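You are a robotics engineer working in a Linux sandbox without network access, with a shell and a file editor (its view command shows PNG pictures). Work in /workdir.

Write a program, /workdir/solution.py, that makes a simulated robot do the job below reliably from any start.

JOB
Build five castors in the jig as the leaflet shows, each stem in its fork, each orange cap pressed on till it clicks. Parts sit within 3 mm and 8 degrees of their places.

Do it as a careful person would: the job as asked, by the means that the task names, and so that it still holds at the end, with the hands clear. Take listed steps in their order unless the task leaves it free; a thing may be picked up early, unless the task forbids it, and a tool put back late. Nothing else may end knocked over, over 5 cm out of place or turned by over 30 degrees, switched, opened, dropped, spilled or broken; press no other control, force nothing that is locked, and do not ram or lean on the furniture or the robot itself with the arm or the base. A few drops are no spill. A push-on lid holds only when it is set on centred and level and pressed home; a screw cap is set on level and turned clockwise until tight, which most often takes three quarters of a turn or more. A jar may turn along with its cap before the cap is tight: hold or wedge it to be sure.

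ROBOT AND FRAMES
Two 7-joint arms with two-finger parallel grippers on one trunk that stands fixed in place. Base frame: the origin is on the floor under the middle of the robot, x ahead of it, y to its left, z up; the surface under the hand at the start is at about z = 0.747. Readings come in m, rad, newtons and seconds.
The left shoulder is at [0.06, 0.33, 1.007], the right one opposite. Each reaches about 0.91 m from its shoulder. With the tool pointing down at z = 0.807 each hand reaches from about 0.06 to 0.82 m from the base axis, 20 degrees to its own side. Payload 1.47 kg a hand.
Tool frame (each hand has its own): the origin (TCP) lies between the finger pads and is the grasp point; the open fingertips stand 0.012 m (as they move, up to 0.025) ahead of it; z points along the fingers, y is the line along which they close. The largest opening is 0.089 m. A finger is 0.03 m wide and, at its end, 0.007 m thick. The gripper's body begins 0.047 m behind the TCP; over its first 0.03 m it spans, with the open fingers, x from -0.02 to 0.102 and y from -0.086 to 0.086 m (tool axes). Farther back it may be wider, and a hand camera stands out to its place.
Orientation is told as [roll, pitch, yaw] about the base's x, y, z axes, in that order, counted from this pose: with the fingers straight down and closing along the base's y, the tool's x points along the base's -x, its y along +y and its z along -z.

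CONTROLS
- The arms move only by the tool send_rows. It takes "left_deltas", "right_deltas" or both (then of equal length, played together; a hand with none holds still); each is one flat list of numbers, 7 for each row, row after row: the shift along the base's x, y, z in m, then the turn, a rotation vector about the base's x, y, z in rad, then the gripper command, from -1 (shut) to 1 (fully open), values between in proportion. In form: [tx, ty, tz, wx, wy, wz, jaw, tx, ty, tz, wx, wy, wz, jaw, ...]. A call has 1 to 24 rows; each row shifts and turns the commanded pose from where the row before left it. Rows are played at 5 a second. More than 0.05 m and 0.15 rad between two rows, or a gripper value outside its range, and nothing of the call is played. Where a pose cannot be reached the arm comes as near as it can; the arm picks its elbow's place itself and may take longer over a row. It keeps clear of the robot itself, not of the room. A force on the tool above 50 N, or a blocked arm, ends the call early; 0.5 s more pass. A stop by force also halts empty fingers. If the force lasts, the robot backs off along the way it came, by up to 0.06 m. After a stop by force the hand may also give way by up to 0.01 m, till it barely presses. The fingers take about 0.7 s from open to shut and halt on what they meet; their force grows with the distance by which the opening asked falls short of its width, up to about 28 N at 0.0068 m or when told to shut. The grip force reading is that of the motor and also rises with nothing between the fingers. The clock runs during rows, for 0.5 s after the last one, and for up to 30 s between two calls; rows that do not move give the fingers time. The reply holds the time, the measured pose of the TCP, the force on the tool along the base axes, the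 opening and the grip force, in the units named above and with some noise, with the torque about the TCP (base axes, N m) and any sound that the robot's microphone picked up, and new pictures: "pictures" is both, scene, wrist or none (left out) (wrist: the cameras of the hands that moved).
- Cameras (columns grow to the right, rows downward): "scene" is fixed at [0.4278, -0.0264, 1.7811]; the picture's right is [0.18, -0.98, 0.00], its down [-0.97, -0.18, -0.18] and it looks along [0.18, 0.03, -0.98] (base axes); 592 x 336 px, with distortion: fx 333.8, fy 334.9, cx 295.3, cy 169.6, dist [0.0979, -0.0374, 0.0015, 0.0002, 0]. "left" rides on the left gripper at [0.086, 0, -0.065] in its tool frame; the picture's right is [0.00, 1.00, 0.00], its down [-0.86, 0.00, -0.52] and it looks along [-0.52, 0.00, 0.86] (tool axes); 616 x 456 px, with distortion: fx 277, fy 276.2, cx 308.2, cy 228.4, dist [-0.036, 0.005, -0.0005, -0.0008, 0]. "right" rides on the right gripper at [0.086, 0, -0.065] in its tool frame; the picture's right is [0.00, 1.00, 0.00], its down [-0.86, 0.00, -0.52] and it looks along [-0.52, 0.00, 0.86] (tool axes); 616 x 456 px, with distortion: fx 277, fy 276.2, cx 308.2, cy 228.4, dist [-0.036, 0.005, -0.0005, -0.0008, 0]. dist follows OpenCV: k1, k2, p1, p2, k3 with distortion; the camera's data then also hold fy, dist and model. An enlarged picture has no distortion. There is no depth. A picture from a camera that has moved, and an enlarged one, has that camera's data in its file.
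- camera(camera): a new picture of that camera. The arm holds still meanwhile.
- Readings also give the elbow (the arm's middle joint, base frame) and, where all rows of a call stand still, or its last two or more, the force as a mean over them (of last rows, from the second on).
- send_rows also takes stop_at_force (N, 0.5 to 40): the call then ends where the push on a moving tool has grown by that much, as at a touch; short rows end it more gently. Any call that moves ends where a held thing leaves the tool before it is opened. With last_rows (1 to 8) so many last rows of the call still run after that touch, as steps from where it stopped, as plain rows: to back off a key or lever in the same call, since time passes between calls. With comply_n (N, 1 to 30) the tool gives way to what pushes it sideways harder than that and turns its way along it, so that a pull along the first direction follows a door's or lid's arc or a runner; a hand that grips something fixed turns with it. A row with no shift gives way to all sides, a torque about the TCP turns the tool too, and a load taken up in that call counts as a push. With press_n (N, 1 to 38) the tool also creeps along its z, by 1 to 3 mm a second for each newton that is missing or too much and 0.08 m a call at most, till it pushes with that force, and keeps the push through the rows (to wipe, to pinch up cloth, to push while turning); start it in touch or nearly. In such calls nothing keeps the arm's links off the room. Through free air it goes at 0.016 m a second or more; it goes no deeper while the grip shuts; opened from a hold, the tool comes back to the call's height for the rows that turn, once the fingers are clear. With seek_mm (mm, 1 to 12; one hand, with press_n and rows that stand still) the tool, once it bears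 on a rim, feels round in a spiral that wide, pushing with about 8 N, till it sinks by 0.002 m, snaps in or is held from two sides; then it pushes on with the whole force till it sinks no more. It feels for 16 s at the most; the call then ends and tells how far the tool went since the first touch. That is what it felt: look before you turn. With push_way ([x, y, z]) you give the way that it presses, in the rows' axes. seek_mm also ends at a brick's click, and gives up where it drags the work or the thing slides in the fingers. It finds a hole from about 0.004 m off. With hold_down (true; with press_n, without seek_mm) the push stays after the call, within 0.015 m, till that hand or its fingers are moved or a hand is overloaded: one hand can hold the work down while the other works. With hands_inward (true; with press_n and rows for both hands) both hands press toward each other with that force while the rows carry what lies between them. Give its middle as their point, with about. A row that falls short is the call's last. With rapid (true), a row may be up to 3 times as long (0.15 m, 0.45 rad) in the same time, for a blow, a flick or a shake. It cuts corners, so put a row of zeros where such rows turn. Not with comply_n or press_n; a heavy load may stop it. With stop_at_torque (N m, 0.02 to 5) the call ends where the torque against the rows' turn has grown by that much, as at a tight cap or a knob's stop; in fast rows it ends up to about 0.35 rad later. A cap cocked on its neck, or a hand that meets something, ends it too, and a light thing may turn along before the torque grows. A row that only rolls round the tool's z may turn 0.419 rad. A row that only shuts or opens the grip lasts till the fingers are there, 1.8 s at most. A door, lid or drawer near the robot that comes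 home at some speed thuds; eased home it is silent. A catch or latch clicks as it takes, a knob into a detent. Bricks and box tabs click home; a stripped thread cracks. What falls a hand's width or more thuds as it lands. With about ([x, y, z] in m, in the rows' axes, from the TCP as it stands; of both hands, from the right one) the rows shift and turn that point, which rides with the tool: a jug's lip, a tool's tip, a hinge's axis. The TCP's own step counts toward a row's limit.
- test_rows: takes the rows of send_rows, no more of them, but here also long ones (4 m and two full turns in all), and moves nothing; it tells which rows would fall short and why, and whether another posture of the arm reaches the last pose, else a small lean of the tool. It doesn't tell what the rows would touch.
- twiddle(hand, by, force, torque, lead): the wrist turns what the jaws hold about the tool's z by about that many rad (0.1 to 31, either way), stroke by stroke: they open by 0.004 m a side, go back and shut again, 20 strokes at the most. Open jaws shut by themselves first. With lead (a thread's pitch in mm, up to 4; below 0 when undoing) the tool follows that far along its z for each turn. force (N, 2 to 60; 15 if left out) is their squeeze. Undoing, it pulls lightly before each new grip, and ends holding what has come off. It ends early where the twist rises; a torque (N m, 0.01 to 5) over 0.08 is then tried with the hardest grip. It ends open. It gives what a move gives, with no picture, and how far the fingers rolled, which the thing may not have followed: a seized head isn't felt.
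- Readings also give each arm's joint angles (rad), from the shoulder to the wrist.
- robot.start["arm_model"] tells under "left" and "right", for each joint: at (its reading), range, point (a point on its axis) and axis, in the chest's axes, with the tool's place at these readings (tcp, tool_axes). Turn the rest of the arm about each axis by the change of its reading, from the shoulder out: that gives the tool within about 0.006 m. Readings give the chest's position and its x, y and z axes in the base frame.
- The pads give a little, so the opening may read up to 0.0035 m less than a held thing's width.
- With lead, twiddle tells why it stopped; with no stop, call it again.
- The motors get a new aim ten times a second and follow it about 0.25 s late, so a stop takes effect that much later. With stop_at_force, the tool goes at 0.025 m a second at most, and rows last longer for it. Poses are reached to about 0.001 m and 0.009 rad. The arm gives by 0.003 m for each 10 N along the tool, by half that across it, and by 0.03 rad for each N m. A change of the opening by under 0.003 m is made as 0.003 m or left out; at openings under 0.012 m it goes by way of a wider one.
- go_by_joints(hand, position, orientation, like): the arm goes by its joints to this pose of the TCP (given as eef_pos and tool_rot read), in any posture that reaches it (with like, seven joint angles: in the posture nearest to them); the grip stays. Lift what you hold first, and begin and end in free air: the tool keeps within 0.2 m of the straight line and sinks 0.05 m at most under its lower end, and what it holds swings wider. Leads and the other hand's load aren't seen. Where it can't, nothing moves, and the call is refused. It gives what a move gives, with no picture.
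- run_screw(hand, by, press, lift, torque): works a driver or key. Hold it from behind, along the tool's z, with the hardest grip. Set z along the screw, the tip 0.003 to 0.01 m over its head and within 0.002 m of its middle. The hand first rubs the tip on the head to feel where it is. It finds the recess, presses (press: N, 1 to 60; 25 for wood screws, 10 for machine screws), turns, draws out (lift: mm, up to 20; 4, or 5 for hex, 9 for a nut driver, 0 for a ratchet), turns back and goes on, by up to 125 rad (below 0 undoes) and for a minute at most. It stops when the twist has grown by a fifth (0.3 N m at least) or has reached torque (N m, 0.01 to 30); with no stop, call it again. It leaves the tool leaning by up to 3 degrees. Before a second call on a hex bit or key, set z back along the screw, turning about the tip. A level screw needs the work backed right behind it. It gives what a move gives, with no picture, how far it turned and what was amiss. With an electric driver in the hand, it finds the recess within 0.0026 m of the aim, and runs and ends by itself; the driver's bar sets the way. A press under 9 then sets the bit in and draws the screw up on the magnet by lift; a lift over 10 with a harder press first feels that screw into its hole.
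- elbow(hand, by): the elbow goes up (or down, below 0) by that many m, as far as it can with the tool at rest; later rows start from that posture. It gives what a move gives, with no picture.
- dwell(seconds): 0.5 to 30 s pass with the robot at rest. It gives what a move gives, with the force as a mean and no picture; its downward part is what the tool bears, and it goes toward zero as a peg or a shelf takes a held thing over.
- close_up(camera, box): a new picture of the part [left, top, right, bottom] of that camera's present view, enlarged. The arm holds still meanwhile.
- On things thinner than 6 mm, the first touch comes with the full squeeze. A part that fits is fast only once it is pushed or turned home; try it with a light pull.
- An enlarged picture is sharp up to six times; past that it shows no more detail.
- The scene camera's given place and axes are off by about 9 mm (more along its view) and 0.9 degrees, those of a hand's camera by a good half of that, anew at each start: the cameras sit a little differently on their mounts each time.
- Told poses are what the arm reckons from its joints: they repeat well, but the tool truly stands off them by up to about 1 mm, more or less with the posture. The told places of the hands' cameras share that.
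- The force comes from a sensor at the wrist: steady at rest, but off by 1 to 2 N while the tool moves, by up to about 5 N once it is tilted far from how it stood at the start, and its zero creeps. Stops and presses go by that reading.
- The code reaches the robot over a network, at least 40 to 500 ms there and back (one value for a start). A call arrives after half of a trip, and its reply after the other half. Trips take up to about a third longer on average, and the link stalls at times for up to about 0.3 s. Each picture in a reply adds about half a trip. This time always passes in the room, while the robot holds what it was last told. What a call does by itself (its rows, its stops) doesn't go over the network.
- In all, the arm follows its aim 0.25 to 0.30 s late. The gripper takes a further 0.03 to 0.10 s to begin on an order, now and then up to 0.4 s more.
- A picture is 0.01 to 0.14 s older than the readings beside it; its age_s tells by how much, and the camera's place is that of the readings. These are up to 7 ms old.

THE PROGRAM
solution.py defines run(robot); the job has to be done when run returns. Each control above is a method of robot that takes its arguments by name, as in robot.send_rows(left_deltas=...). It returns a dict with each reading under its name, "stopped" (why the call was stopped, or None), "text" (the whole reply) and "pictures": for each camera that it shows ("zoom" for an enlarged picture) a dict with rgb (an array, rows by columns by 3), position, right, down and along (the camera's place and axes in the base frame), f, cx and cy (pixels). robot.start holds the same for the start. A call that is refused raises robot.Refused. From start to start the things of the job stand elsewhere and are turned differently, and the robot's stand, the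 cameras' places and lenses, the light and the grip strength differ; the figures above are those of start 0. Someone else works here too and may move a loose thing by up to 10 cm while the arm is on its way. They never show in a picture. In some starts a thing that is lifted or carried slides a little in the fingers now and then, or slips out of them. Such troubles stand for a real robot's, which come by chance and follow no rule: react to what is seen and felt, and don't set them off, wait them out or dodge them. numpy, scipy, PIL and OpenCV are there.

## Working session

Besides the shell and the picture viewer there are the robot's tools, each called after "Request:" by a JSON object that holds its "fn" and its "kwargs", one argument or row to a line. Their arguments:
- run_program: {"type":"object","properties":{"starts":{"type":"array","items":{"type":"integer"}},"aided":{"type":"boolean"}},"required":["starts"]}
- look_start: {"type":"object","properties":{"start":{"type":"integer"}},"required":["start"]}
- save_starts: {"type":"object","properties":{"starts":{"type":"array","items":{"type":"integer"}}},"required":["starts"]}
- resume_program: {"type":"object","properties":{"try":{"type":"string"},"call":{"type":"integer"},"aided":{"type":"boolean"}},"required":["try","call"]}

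Start 0 reads:
t: 0.0
left_eef_pos: [0.4128, 0.2108, 1.0787]
left_tool_rot: [-0.004, -0.002, 0.007]
left_force: [0.0, 0.0, 0.0]
left_torque: [0.0, 0.0, 0.0]
left_finger_gap: 0.0888
left_finger_force: 0.0
left_joint angles: [0.653, -0.377, -0.265, 2.08, -0.096, 1.422, -2.717]
left_elbow: [0.0201, 0.3781, 1.2981]
right_eef_pos: [0.5546, -0.2427, 1.0003]
right_tool_rot: [0.0, 0.0, 0.0]
right_force: [0.0, 0.0, 0.0]
right_torque: [0.0, 0.0, 0.0]
right_finger_gap: 0.0888
right_finger_force: 0.1
right_joint angles: [-1.093, 0.597, 1.576, 1.805, -0.609, 1.381, -2.525]
right_elbow: [0.1821, -0.452, 1.2501]
chest position: [0.0002, 0.0002, 1.0071]
chest axes: [[1.0, 0.0004, 0.0], [-0.0004, 1.0, 0.0], [0.0, 0.0, 1.0]]
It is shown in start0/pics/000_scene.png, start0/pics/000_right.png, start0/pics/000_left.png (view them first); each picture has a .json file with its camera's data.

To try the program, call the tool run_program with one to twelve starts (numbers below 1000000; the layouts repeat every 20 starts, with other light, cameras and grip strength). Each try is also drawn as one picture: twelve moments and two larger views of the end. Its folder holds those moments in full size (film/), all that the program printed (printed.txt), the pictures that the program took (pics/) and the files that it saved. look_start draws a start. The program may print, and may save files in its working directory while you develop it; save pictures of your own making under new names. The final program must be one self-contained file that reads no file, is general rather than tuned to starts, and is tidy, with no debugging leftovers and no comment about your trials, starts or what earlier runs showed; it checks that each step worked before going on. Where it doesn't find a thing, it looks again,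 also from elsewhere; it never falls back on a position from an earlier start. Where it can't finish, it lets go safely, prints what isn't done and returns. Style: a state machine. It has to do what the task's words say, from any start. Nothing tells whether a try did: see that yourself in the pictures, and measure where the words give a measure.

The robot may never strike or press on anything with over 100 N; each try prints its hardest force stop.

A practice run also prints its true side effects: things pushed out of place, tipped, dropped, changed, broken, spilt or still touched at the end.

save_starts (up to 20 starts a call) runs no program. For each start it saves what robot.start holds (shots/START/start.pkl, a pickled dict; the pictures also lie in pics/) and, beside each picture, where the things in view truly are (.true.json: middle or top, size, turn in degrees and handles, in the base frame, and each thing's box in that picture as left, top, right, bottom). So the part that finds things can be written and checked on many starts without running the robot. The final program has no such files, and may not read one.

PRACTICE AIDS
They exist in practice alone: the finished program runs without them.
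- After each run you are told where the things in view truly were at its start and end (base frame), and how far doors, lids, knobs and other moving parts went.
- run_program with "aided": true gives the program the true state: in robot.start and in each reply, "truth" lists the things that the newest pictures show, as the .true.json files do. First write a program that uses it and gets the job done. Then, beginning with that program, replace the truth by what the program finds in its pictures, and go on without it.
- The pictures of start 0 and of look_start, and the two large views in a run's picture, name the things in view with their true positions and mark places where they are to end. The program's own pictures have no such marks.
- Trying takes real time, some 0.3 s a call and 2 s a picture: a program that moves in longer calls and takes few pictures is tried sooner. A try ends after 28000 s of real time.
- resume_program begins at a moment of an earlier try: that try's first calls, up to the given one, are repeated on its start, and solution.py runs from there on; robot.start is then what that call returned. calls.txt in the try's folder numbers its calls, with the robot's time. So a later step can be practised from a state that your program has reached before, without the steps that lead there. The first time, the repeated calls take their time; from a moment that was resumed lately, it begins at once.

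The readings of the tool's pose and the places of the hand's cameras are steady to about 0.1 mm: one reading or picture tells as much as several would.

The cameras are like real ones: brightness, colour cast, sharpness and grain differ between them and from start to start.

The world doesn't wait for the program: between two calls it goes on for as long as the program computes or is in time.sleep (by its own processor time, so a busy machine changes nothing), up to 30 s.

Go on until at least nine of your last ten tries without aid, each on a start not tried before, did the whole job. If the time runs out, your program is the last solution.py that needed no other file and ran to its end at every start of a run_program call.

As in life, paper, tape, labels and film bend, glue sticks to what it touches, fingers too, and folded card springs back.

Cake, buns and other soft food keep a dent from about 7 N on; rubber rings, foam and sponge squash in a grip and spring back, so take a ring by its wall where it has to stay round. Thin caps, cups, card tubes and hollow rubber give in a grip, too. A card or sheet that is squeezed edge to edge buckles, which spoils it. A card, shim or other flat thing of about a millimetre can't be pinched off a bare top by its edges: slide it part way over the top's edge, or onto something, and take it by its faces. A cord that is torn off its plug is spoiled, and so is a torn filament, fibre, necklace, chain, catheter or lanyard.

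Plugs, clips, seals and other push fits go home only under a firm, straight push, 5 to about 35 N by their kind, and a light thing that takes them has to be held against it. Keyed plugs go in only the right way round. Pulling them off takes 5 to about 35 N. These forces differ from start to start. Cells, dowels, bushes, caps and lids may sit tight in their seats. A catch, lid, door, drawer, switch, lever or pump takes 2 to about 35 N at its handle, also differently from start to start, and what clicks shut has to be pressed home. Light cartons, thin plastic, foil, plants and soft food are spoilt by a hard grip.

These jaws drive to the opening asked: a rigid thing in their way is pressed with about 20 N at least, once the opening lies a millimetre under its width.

```bash
cd /workdir; ls -laR . | head -60; cat start0/pics/*.json; nproc; free -g
```

```text
.:
total 16
drwxr-xr-x  4 agent agent 4096 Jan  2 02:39 .
drwxr-xr-x 22 root  root  4096 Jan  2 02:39 ..
drwxr-xr-x  2 agent agent 4096 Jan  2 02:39 pics
drwxr-xr-x  3 agent agent 4096 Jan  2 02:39 start0

./pics:
total 8
drwxr-xr-x 2 agent agent 4096 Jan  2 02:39 .
drwxr-xr-x 4 agent agent 4096 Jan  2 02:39 ..

./start0:
total 12
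drwxr-xr-x 3 agent agent 4096 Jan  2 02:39 .
drwxr-xr-x 4 agent agent 4096 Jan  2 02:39 ..
drwxr-xr-x 2 agent agent 4096 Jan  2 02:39 pics

./start0/pics:
total 1164
drwxr-xr-x 2 agent agent   4096 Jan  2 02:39 .
drwxr-xr-x 3 agent agent   4096 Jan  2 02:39 ..
-rw-r--r-- 1 agent agent    274 Jan  1  1970 000_left.json
-rw-r--r-- 1 agent agent 381493 Jan  1  1970 000_left.png
-rw-r--r-- 1 agent agent    274 Jan  1  1970 000_right.json
-rw-r--r-- 1 agent agent 453024 Jan  1  1970 000_right.png
-rw-r--r-- 1 agent agent    271 Jan  1  1970 000_scene.json
-rw-r--r-- 1 agent agent 330199 Jan  1  1970 000_scene.png
{"position": [0.3264, 0.2111, 1.1421], "right": [-0.0064, 1.0, -0.0038], "down": [0.8548, 0.0075, 0.5189], "along": [0.5189, 0.0001, -0.8549], "f": 277.0, "cx": 308.2, "cy": 228.4, "fy": 276.2, "dist": [-0.036, 0.005, -0.0005, -0.0008, 0], "model": "radial", "age_s": 0.019}{"position": [0.469, -0.2423, 1.0639], "right": [-0.001, 1.0, -0.0011], "down": [0.8558, 0.0015, 0.5172], "along": [0.5172, -0.0005, -0.8558], "f": 277.0, "cx": 308.2, "cy": 228.4, "fy": 276.2, "dist": [-0.036, 0.005, -0.0005, -0.0008, 0], "model": "radial", "age_s": 0.044}{"position": [0.4278, -0.0264, 1.7811], "right": [0.1811, -0.9835, 0.0], "down": [-0.967, -0.178, -0.182], "along": [0.179, 0.033, -0.9833], "f": 333.8, "cx": 295.3, "cy": 169.6, "fy": 334.9, "dist": [0.0979, -0.0374, 0.0015, 0.0002, 0], "model": "radial", "age_s": 0.11}2
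               total        used        free      shared  buff/cache   available
Mem:               3           0           3           0           0           3
Swap:              0           0           0
```

View /workdir/start0/pics/000_scene.png

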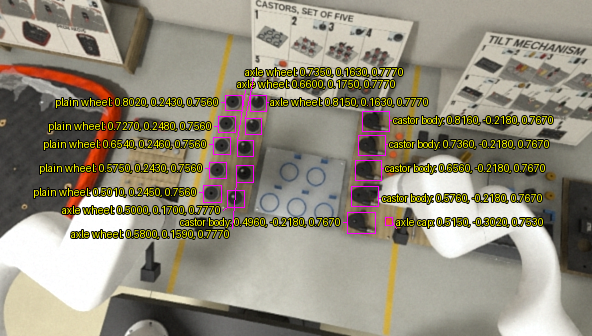

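View /workdir/start0/pics/000_right.png

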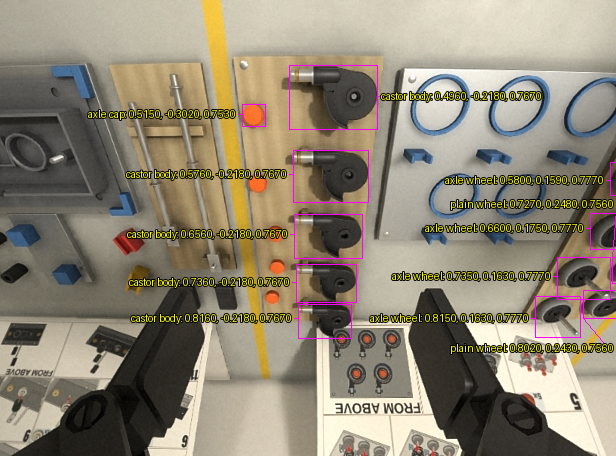

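View /workdir/start0/pics/000_left.png

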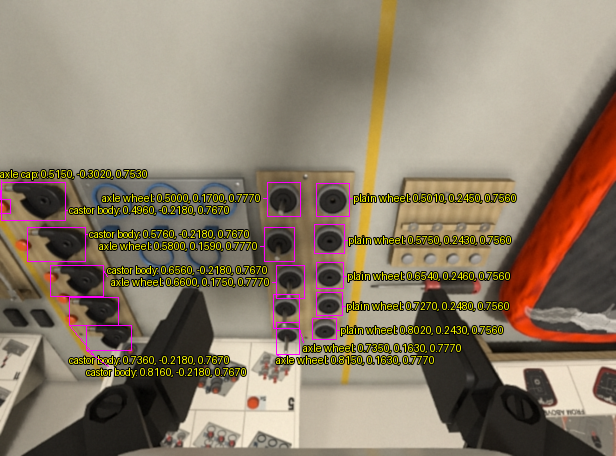

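Request:
{"fn": "save_starts", "kwargs": {
  "starts": [0,1,2,3,4,5,6,7,8,9,10,11,12,13,14,15,16,17,18,19]
}}

```text
shots/0: start.pkl, pics/000_scene.true.json, pics/000_right.true.json, pics/000_left.true.json
shots/1: start.pkl, pics/000_scene.true.json, pics/000_right.true.json, pics/000_left.true.json
shots/2: start.pkl, pics/000_scene.true.json, pics/000_right.true.json, pics/000_left.true.json
shots/3: start.pkl, pics/000_scene.true.json, pics/000_right.true.json, pics/000_left.true.json
shots/4: start.pkl, pics/000_scene.true.json, pics/000_right.true.json, pics/000_left.true.json
shots/5: start.pkl, pics/000_scene.true.json, pics/000_right.true.json, pics/000_left.true.json
shots/6: start.pkl, pics/000_scene.true.json, pics/000_right.true.json, pics/000_left.true.json
shots/7: start.pkl, pics/000_scene.true.json, pics/000_right.true.json, pics/000_left.true.json
shots/8: start.pkl, pics/000_scene.true.json, pics/000_right.true.json, pics/000_left.true.json
shots/9: start.pkl, pics/000_scene.true.json, pics/000_right.true.json, pics/000_left.true.json
shots/10: start.pkl, pics/000_scene.true.json, pics/000_right.true.json, pics/000_left.true.json
shots/11: start.pkl, pics/000_scene.true.json, pics/000_right.true.json, pics/000_left.true.json
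shots/12: start.pkl, pics/000_scene.true.json, pics/000_right.true.json, pics/000_left.true.json
shots/13: start.pkl, pics/000_scene.true.json, pics/000_right.true.json, pics/000_left.true.json
shots/14: start.pkl, pics/000_scene.true.json, pics/000_right.true.json, pics/000_left.true.json
shots/15: start.pkl, pics/000_scene.true.json, pics/000_right.true.json, pics/000_left.true.json
shots/16: start.pkl, pics/000_scene.true.json, pics/000_right.true.json, pics/000_left.true.json
shots/17: start.pkl, pics/000_scene.true.json, pics/000_right.true.json, pics/000_left.true.json
shots/18: start.pkl, pics/000_scene.true.json, pics/000_right.true.json, pics/000_left.true.json
shots/19: start.pkl, pics/000_scene.true.json, pics/000_right.true.json, pics/000_left.true.json
```

```bash
cd /workdir; cat > solution.py <<'EOF'
import numpy as np, pickle
def run(robot):
    s = robot.start
    print({k:(v if k not in('pictures',) else list(v)) for k,v in s.items()})
    for box in ([235,0,435,110],[250,0,340,60],[330,10,420,80],[250,40,340,100],[330,60,420,120],[245,135,355,235],[190,85,280,215],[335,100,425,240]):
        r = robot.close_up(camera="scene", box=box)
        print(r['text'])
    r = robot.close_up(camera="right", box=[300,300,616,456])
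    r = robot.close_up(camera="right", box=[370,50,616,260])
    r = robot.close_up(camera="right", box=[230,50,390,170])
    r = robot.close_up(camera="left", box=[250,165,360,270])
    print({k:(v if k not in('pictures',) else {a:{c:d for c,d in b.items() if c!='rgb'} for a,b in v.items()}) for k,v in r.items()})
EOF
```

```text
(no output)
```

Request:
{"fn": "run_program", "kwargs": {
  "starts": [0],
  "aided": true
}}

```text
start 0: the program ran to its end; ended at 2 s after 12 calls; force stops 0; side effects: none; picture: runs/002_start0/film.png
truly, at the start (base frame, m): axle wheel middle [0.5, 0.17, 0.777], turned -88.0 degrees; castor body middle [0.496, -0.218, 0.767], turned -180.0 degrees; plain wheel middle [0.501, 0.245, 0.756], turned -96.0 degrees; axle wheel middle [0.58, 0.159, 0.777], turned -102.0 degrees; castor body middle [0.576, -0.218, 0.767], turned -180.0 degrees; plain wheel middle [0.575, 0.243, 0.756], turned -90.0 degrees; axle wheel middle [0.66, 0.175, 0.777], turned -88.0 degrees; castor body middle [0.656, -0.218, 0.767], turned -180.0 degrees; plain wheel middle [0.654, 0.246, 0.756], turned -93.0 degrees; axle wheel middle [0.735, 0.163, 0.777], turned -90.0 degrees; castor body middle [0.736, -0.218, 0.767], turned -180.0 degrees; plain wheel middle [0.727, 0.248, 0.756], turned -84.0 degrees; axle wheel middle [0.815, 0.163, 0.777], turned -90.0 degrees; castor body middle [0.816, -0.218, 0.767], turned -180.0 degrees; plain wheel middle [0.802, 0.243, 0.756], turned -91.0 degrees; axle cap middle [0.515, -0.302, 0.753], turned -94.0 degrees
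truly, at the end (base frame, m): axle wheel middle [0.5, 0.17, 0.777], turned -88.0 degrees; castor body middle [0.496, -0.218, 0.767], turned -180.0 degrees; plain wheel middle [0.501, 0.245, 0.756], turned -96.0 degrees; axle wheel middle [0.58, 0.159, 0.777], turned -102.0 degrees; castor body middle [0.576, -0.218, 0.767], turned -180.0 degrees; plain wheel middle [0.575, 0.243, 0.756], turned -90.0 degrees; axle wheel middle [0.66, 0.175, 0.777], turned -88.0 degrees; castor body middle [0.656, -0.218, 0.767], turned -180.0 degrees; plain wheel middle [0.654, 0.246, 0.756], turned -93.0 degrees; axle wheel middle [0.735, 0.163, 0.777], turned -90.0 degrees; castor body middle [0.736, -0.218, 0.767], turned -180.0 degrees; plain wheel middle [0.727, 0.248, 0.756], turned -84.0 degrees; axle wheel middle [0.815, 0.163, 0.777], turned -90.0 degrees; castor body middle [0.816, -0.218, 0.767], turned -180.0 degrees; plain wheel middle [0.802, 0.243, 0.756], turned -91.0 degrees; axle cap middle [0.515, -0.302, 0.753], turned -94.0 degrees
, 0.777], 'size': [0.05, 0.05, 0.057], 'yaw': -88.0, 'tilt': 0, 'foot_top_z': [0.748, 0.805]}, {'name': 'castor body', 'centre': [0.496, -0.218, 0.767], 'size': [0.055, 0.084, 0.034], 'yaw': -180.0, 'tilt': 0, 'foot_top_z': [0.75, 0.784]}, {'name': 'plain wheel', 'centre': [0.501, 0.245, 0.756], 'size': [0.05, 0.05, 0.016], 'yaw': -96.0, 'tilt': 0, 'foot_top_z': [0.748, 0.764]}, {'name': 'axle wheel', 'centre': [0.58, 0.159, 0.777], 'size': [0.05, 0.05, 0.057], 'yaw': -102.0, 'tilt': 0, 'foot_top_z': [0.748, 0.805]}, {'name': 'castor body', 'centre': [0.576, -0.218, 0.767], 'size': [0.055, 0.084, 0.034], 'yaw': -180.0, 'tilt': 0, 'foot_top_z': [0.75, 0.784]}, {'name': 'plain wheel', 'centre': [0.575, 0.243, 0.756], 'size': [0.05, 0.05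, 0.016], 'yaw': -90.0, 'tilt': 0, 'foot_top_z': [0.748, 0.764]}, {'name': 'axle wheel', 'centre': [0.66, 0.175, 0.777], 'size': [0.05, 0.05, 0.057], 'yaw': -88.0, 'tilt': 0, 'foot_top_z': [0.748, 0.805]}, {'name': 'castor body', 'centre': [0.656, -0.218, 0.767], 'size': [0.055, 0.084, 0.034], 'yaw': -180.0, 'tilt': 0, 'foot_top_z': [0.75, 0.784]}, {'name': 'plain wheel', 'centre': [0.654, 0.246, 0.756], 'size': [0.05, 0.05, 0.016], 'yaw': -93.0, 'tilt': 0, 'foot_top_z': [0.748, 0.764]}, {'name': 'axle wheel', 'centre': [0.735, 0.163, 0.777], 'size': [0.05, 0.05, 0.057], 'yaw': -90.0, 'tilt': 0, 'foot_top_z': [0.748, 0.805]}, {'name': 'castor body', 'centre': [0.736, -0.218, 0.767], 'size': [0.055, 0.084, 0.034], 'yaw': -180.0, 'tilt': 0, 'foot_top_z': [0.75, 0.784]}, {'name': 'plain wheel', 'centre': [0.727, 0.248, 0.756], 'size': [0.05, 0.05, 0.016], 'yaw': -84.0, 'tilt': 0, 'foot_top_z': [0.748, 0.764]}, {'name': 'axle wheel', 'centre': [0.815, 0.163, 0.777], 'size': [0.05, 0.05, 0.057], 'yaw': -90.0, 'tilt': 0, 'foot_top_z': [0.748, 0.805]}, {'name': 'castor body', 'centre': [0.816, -0.218, 0.767], 'size': [0.055, 0.084, 0.034], 'yaw': -180.0, 'tilt': 0, 'foot_top_z': [0.75, 0.784]}, {'name': 'plain wheel', 'centre': [0.802, 0.243, 0.756], 'size': [0.05, 0.05, 0.016], 'yaw': -91.0, 'tilt': 0, 'foot_top_z': [0.748, 0.764]}, {'name': 'axle cap', 'centre': [0.515, -0.302, 0.753], 'size': [0.022, 0.022, 0.011], 'yaw': -94.0, 'tilt': 0, 'foot_top_z': [0.748, 0.759]}], 'pictures': {'zoom': {'position': array([0.3264, 0.2111, 1.1421]), 'right': array([-0.0065,  1.    , -0.0039]), 'down': array([0.8548, 0.0075, 0.5189]), 'along': array([ 5.190e-01,  1.000e-04, -8.548e-01]), 'f': 1194.9, 'cx': 321.5, 'cy': 274.9, 'age_s': 0.034}}}
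```

```bash
cd /workdir; ls -R runs | head -60; cat runs/002_start0/calls.txt; head -c 5000 runs/002_start0/printed.txt
```

```text
runs:
002_start0

runs/002_start0:
calls.txt
film
film.png
pics
printed.txt
solution.py

runs/002_start0/film:
00_0s.png
01_0s.png
02_0s.png
03_0s.png
04_0s.png
05_0s.png
06_2s.png
07_2s.png
08_2s.png
09_2s.png
10_2s.png
11_2s.png

runs/002_start0/pics:
000_left.json
000_left.png
000_right.json
000_right.png
000_scene.json
000_scene.png
001_zoom.json
001_zoom.png
002_zoom.json
002_zoom.png
003_zoom.json
003_zoom.png
004_zoom.json
004_zoom.png
005_zoom.json
005_zoom.png
006_zoom.json
006_zoom.png
007_zoom.json
007_zoom.png
008_zoom.json
008_zoom.png
009_zoom.json
009_zoom.png
010_zoom.json
010_zoom.png
011_zoom.json
011_zoom.png
012_zoom.json
012_zoom.png
1 0.1 s close_up
2 0.2 s close_up
3 0.4 s close_up
4 0.6 s close_up
5 0.7 s close_up
6 0.9 s close_up
7 1.0 s close_up
8 1.2 s close_up
9 1.4 s close_up
10 1.5 s close_up
11 1.7 s close_up
12 1.8 s close_up
{'stopped': None, 'text': 't: 0.0\nleft_eef_pos: [0.4128, 0.2108, 1.0787]\nleft_tool_rot: [-0.004, -0.002, 0.007]\nleft_force: [0.0, 0.0, 0.0]\nleft_torque: [0.0, 0.0, 0.0]\nleft_finger_gap: 0.0888\nleft_finger_force: 0.0\nleft_joint angles: [0.653, -0.377, -0.265, 2.08, -0.096, 1.422, -2.717]\nleft_elbow: [0.0201, 0.3781, 1.2981]\nright_eef_pos: [0.5546, -0.2427, 1.0003]\nright_tool_rot: [0.0, 0.0, 0.0]\nright_force: [0.0, 0.0, 0.0]\nright_torque: [0.0, 0.0, 0.0]\nright_finger_gap: 0.0888\nright_finger_force: 0.1\nright_joint angles: [-1.093, 0.597, 1.576, 1.805, -0.609, 1.381, -2.525]\nright_elbow: [0.1821, -0.452, 1.2501]\nchest position: [0.0002, 0.0002, 1.0071]\nchest axes: [[1.0, 0.0004, 0.0], [-0.0004, 1.0, 0.0], [0.0, 0.0, 1.0]]', 't': 0.0, 'left_eef_pos': [0.4128, 0.2108, 1.0787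], 'left_tool_rot': [-0.004, -0.002, 0.007], 'left_force': [0.0, 0.0, 0.0], 'left_torque': [0.0, 0.0, 0.0], 'left_finger_gap': 0.0888, 'left_finger_force': 0.0, 'left_joint angles': [0.653, -0.377, -0.265, 2.08, -0.096, 1.422, -2.717], 'left_elbow': [0.0201, 0.3781, 1.2981], 'right_eef_pos': [0.5546, -0.2427, 1.0003], 'right_tool_rot': [0.0, 0.0, 0.0], 'right_force': [0.0, 0.0, 0.0], 'right_torque': [0.0, 0.0, 0.0], 'right_finger_gap': 0.0888, 'right_finger_force': 0.1, 'right_joint angles': [-1.093, 0.597, 1.576, 1.805, -0.609, 1.381, -2.525], 'right_elbow': [0.1821, -0.452, 1.2501], 'chest position': [0.0002, 0.0002, 1.0071], 'chest axes': [[1.0, 0.0004, 0.0], [-0.0004, 1.0, 0.0], [0.0, 0.0, 1.0]], 'truth': [{'name': 'axle wheel', 'centre': [0.5, 0.17, 0.777], 'size': [0.05, 0.05, 0.057], 'yaw': -88.0, 'tilt': 0, 'foot_top_z': [0.748, 0.805]}, {'name': 'castor body', 'centre': [0.496, -0.218, 0.767], 'size': [0.055, 0.084, 0.034], 'yaw': -180.0, 'tilt': 0, 'foot_top_z': [0.75, 0.784]}, {'name': 'plain wheel', 'centre': [0.501, 0.245, 0.756], 'size': [0.05, 0.05, 0.016], 'yaw': -96.0, 'tilt': 0, 'foot_top_z': [0.748, 0.764]}, {'name': 'axle wheel', 'centre': [0.58, 0.159, 0.777], 'size': [0.05, 0.05, 0.057], 'yaw': -102.0, 'tilt': 0, 'foot_top_z': [0.748, 0.805]}, {'name': 'castor body', 'centre': [0.576, -0.218, 0.767], 'size': [0.055, 0.084, 0.034], 'yaw': -180.0, 'tilt': 0, 'foot_top_z': [0.75, 0.784]}, {'name': 'plain wheel', 'centre': [0.575, 0.243, 0.756], 'size': [0.05, 0.05, 0.016], 'yaw': -90.0, 'tilt': 0, 'foot_top_z': [0.748, 0.764]}, {'name': 'axle wheel', 'centre': [0.66, 0.175, 0.777], 'size': [0.05, 0.05, 0.057], 'yaw': -88.0, 'tilt': 0, 'foot_top_z': [0.748, 0.805]}, {'name': 'castor body', 'centre': [0.656, -0.218, 0.767], 'size': [0.055, 0.084, 0.034],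 'yaw': -180.0, 'tilt': 0, 'foot_top_z': [0.75, 0.784]}, {'name': 'plain wheel', 'centre': [0.654, 0.246, 0.756], 'size': [0.05, 0.05, 0.016], 'yaw': -93.0, 'tilt': 0, 'foot_top_z': [0.748, 0.764]}, {'name': 'axle wheel', 'centre': [0.735, 0.163, 0.777], 'size': [0.05, 0.05, 0.057], 'yaw': -90.0, 'tilt': 0, 'foot_top_z': [0.748, 0.805]}, {'name': 'castor body', 'centre': [0.736, -0.218, 0.767], 'size': [0.055, 0.084, 0.034], 'yaw': -180.0, 'tilt': 0, 'foot_top_z': [0.75, 0.784]}, {'name': 'plain wheel', 'centre': [0.727, 0.248, 0.756], 'size': [0.05, 0.05, 0.016], 'yaw': -84.0, 'tilt': 0, 'foot_top_z': [0.748, 0.764]}, {'name': 'axle wheel', 'centre': [0.815, 0.163, 0.777], 'size': [0.05, 0.05, 0.057], 'yaw': -90.0, 'tilt': 0, 'foot_top_z': [0.748, 0.805]}, {'name': 'castor body', 'centre': [0.816, -0.218, 0.767], 'size': [0.055, 0.084, 0.034], 'yaw': -180.0, 'tilt': 0, 'foot_top_z': [0.75, 0.784]}, {'name': 'plain wheel', 'centre': [0.802, 0.243, 0.756], 'size': [0.05, 0.05, 0.016], 'yaw': -91.0, 'tilt': 0, 'foot_top_z': [0.748, 0.764]}, {'name': 'axle cap', 'centre': [0.515, -0.302, 0.753], 'size': [0.022, 0.022, 0.011], 'yaw': -94.0, 'tilt': 0, 'foot_top_z': [0.748, 0.759]}], 'pictures': ['scene', 'right', 'left'], 'arm_model': {'left': {'at': [0.65293, -0.37717, -0.26581, 2.08078, -0.09582, 1.42314, -2.71695], 'range': [[-3.05433, 3.05433], [-2.02458, 2.05949], [-3.05433, 3.05433], [-0.05236, 3.15905], [-3.05433, 3.05433], [-1.65806, 3.10669], [-3.05433, 3.05433]], 'point': [[0.06, 0.33, 0.0], [0.06, 0.33, 0.0], [-0.0257, 0.3956, 0.2724], [0.0201, 0.3779, 0.2911], [0.3429, 0.2424, 0.3182], [0.3429, 0.2424, 0.3182], [0.4125, 0.2111, 0.2214]], 'axis': [[0.0, 0.0, -1.0], [0.6075, 0.7943, 0.0], [0.2925, -0.2238, -0.9297], [0.3922, 0.9148, -0.0968], [-0.904, 0.4028, 0.1437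], [0.4067, 0.9136, -0.0021], [-0.0022, 0.0033, 1.0]], 'slides': [False, False, False, False, False, False, False], 'tcp': [0.4129, 0.2106, 0.0716], 'tool_axes': [[-1.0, -0.0059, -0.0022], [-0.0058, 1.0, -0.0033], [0.0022, -0.0033, -1.0]]}, 'right': {'at': [-1.09205, 0.59603, 1.57568, 1.80484, -0.60947, 1.38056, -2.52619], 'range': [[-3.05433, 3.05433], [-2.02458, 2.05949], [-3.05433, 3.05433], [-0.05236, 3.15905], [-3.05433, 3.05433], [-1.65806, 3.10669], [-3.05433, 3.05433]], 'point': [[0.06, -0.33, 0.0], [0.06, -0.33, 0.0], [0.1358, -0.476, 0.2425], [0.1823, -0.4516, 0.2426], [0.4922, -0.2
```

View /workdir/runs/002_start0/film.png

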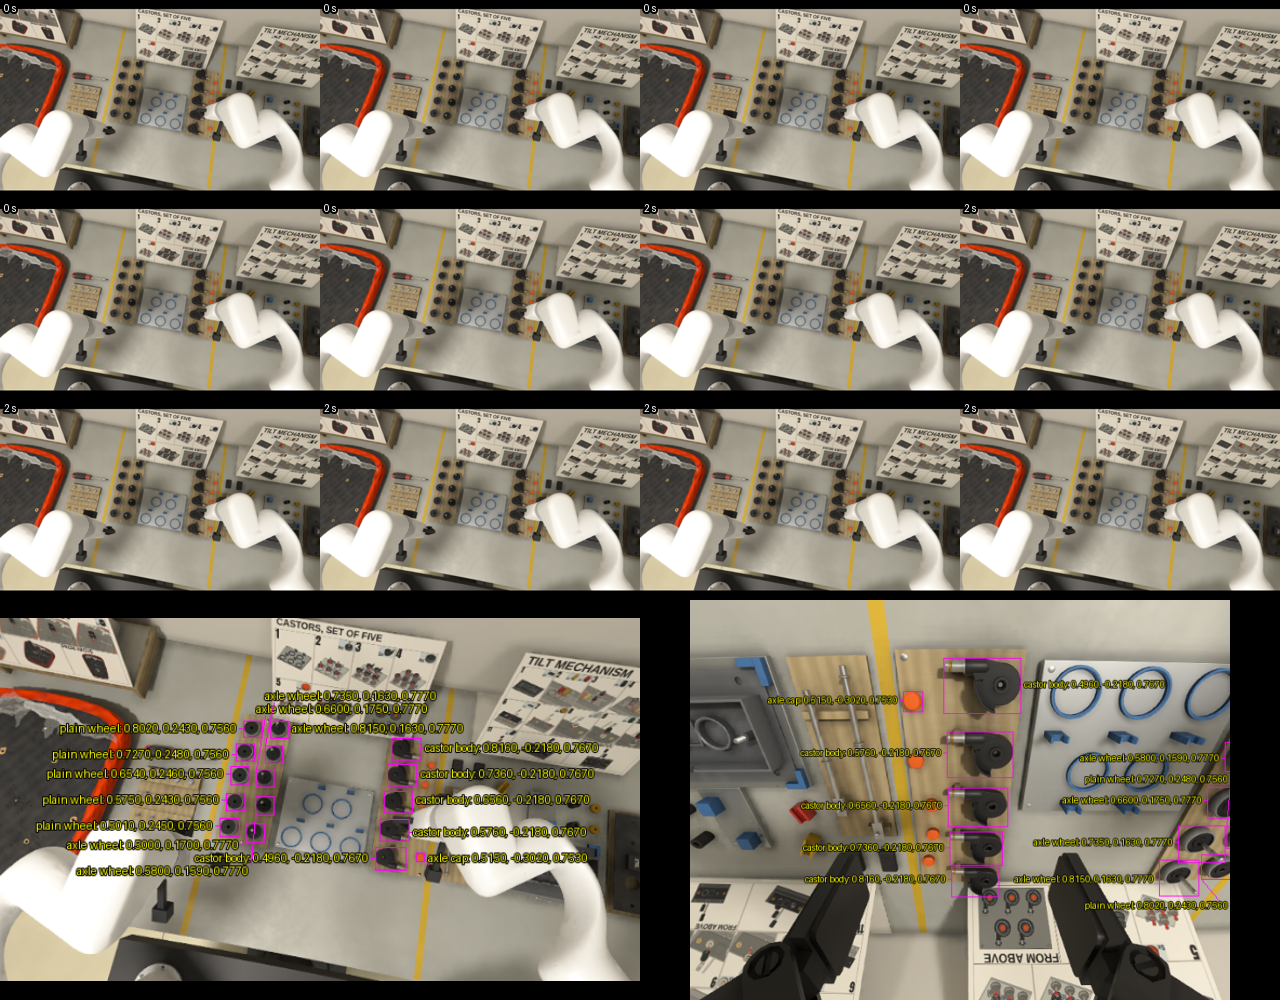

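View /workdir/runs/002_start0/pics/001_zoom.png

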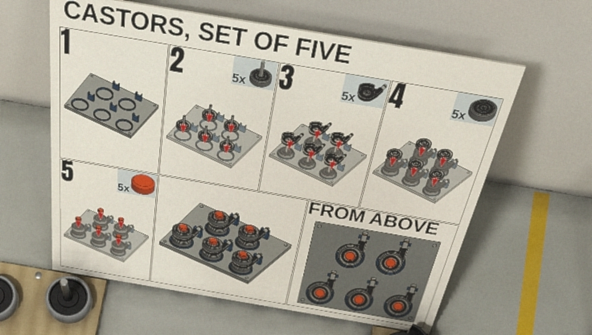

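View /workdir/runs/002_start0/pics/009_zoom.png

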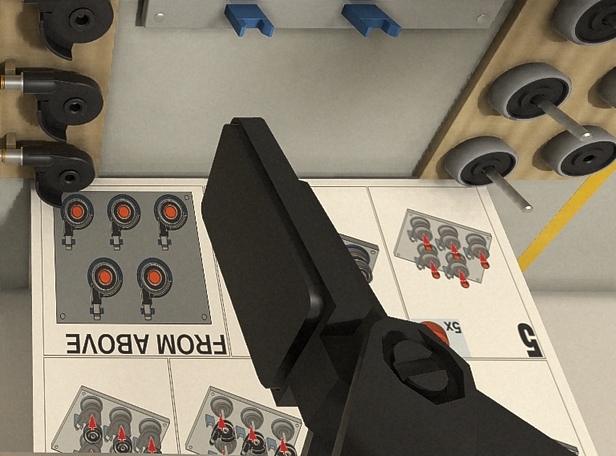

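View /workdir/runs/002_start0/pics/010_zoom.png

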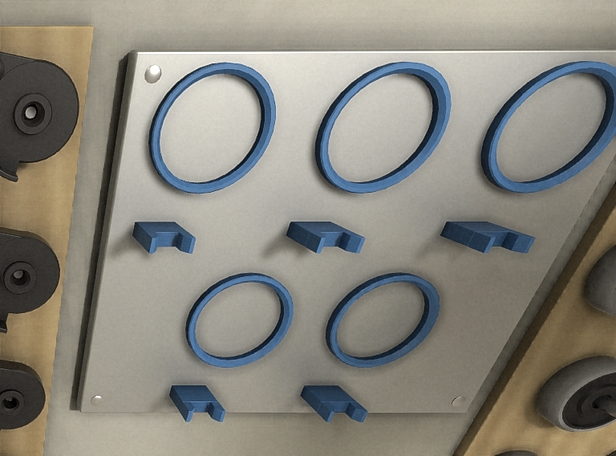

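View /workdir/runs/002_start0/pics/011_zoom.png

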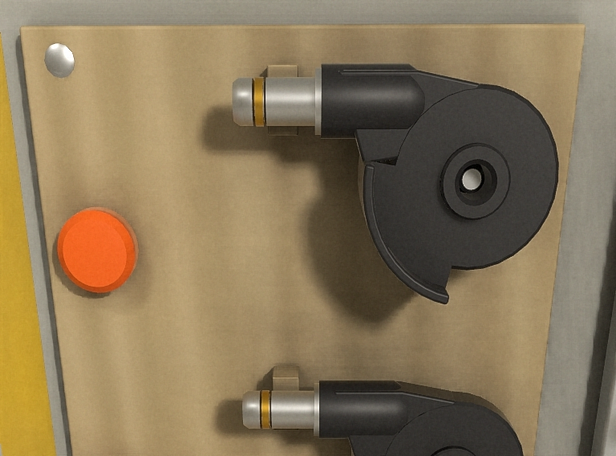

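View /workdir/runs/002_start0/pics/012_zoom.png

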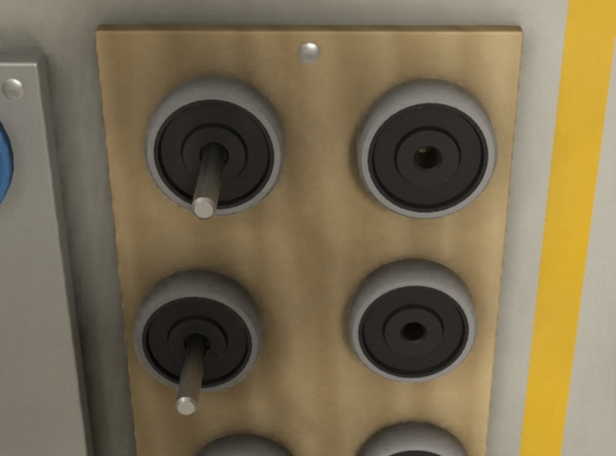

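```bash
cd /workdir; python3 -c "
from PIL import Image
ims=[Image.open(f'runs/002_start0/pics/00{i}_zoom.png') for i in (2,3,4,5)]
print([i.size for i in ims])
W=Image.new('RGB',(1200,700))
for k,i in enumerate(ims): W.paste(i,((k%2)*600,(k//2)*350))
W.save('pics/a.png')
ims=[Image.open(f'shots/{i}/pics/000_scene.png') for i in range(20)]
print([i.size for i in ims])
for h in range(2):
  W=Image.new('RGB',(592*3,336*4))
  for k,i in enumerate(ims[h*10:h*10+10]): W.paste(i,((k%3)*592,(k//3)*336))
  W.save(f'pics/sc{h}.png')
"; cat shots/1/pics/000_scene.true.json | head -c 1500; ls shots/1/pics
```

```text
[(592, 335), (592, 335), (592, 335), (592, 335)]
[(592, 336), (592, 336), (592, 336), (592, 336), (592, 336), (592, 336), (592, 336), (592, 336), (592, 336), (592, 336), (592, 336), (592, 336), (592, 336), (592, 336), (592, 336), (592, 336), (592, 336), (592, 336), (592, 336), (592, 336)]
{"time_s": 0.0, "things": [{"name": "axle wheel", "centre": [0.489, 0.158, 0.777], "size": [0.05, 0.05, 0.057], "yaw": -90.0, "tilt": 0, "foot_top_z": [0.748, 0.805], "box": [242, 159, 260, 176]}, {"name": "castor body", "centre": [0.496, -0.218, 0.767], "size": [0.055, 0.084, 0.034], "yaw": -180.0, "tilt": 0, "foot_top_z": [0.75, 0.784], "box": [310, 260, 330, 295]}, {"name": "plain wheel", "centre": [0.491, 0.234, 0.756], "size": [0.05, 0.05, 0.016], "yaw": -86.0, "tilt": 0, "foot_top_z": [0.748, 0.764], "box": [231, 140, 248, 157]}, {"name": "axle wheel", "centre": [0.566, 0.164, 0.777], "size": [0.05, 0.05, 0.057], "yaw": -82.0, "tilt": 0, "foot_top_z": [0.748, 0.805], "box": [264, 145, 281, 162]}, {"name": "castor body", "centre": [0.576, -0.218, 0.767], "size": [0.055, 0.084, 0.034], "yaw": -180.0, "tilt": 0, "foot_top_z": [0.75, 0.784], "box": [335, 244, 355, 278]}, {"name": "plain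 wheel", "centre": [0.564, 0.251, 0.756], "size": [0.05, 0.05, 0.016], "yaw": -89.0, "tilt": 0, "foot_top_z": [0.748, 0.764], "box": [249, 125, 265, 141]}, {"name": "axle wheel", "centre": [0.64, 0.175, 0.777], "size": [0.05, 0.05, 0.057], "yaw": -85.0, "tilt": 0, "foot_top_z": [0.748, 0.805], "box": [283, 131, 299, 149]}, {"name": "castor body", "centre": [0.656, -0.218, 0.767], "size": [0.055, 0.084, 0.034], "yaw": -180.0, "tilt": 0, "foot_top_z": [0.75, 0.784], "box": [359, 229, 380, 262]}, {"name": "plain wheel", "centre": [0.663, 0.25, 0.756], "size": [0.05, 0.05, 0.016], "yaw": -92.0, "000_left.json
000_left.png
000_left.true.json
000_right.json
000_right.png
000_right.true.json
000_scene.json
000_scene.png
000_scene.true.json
```

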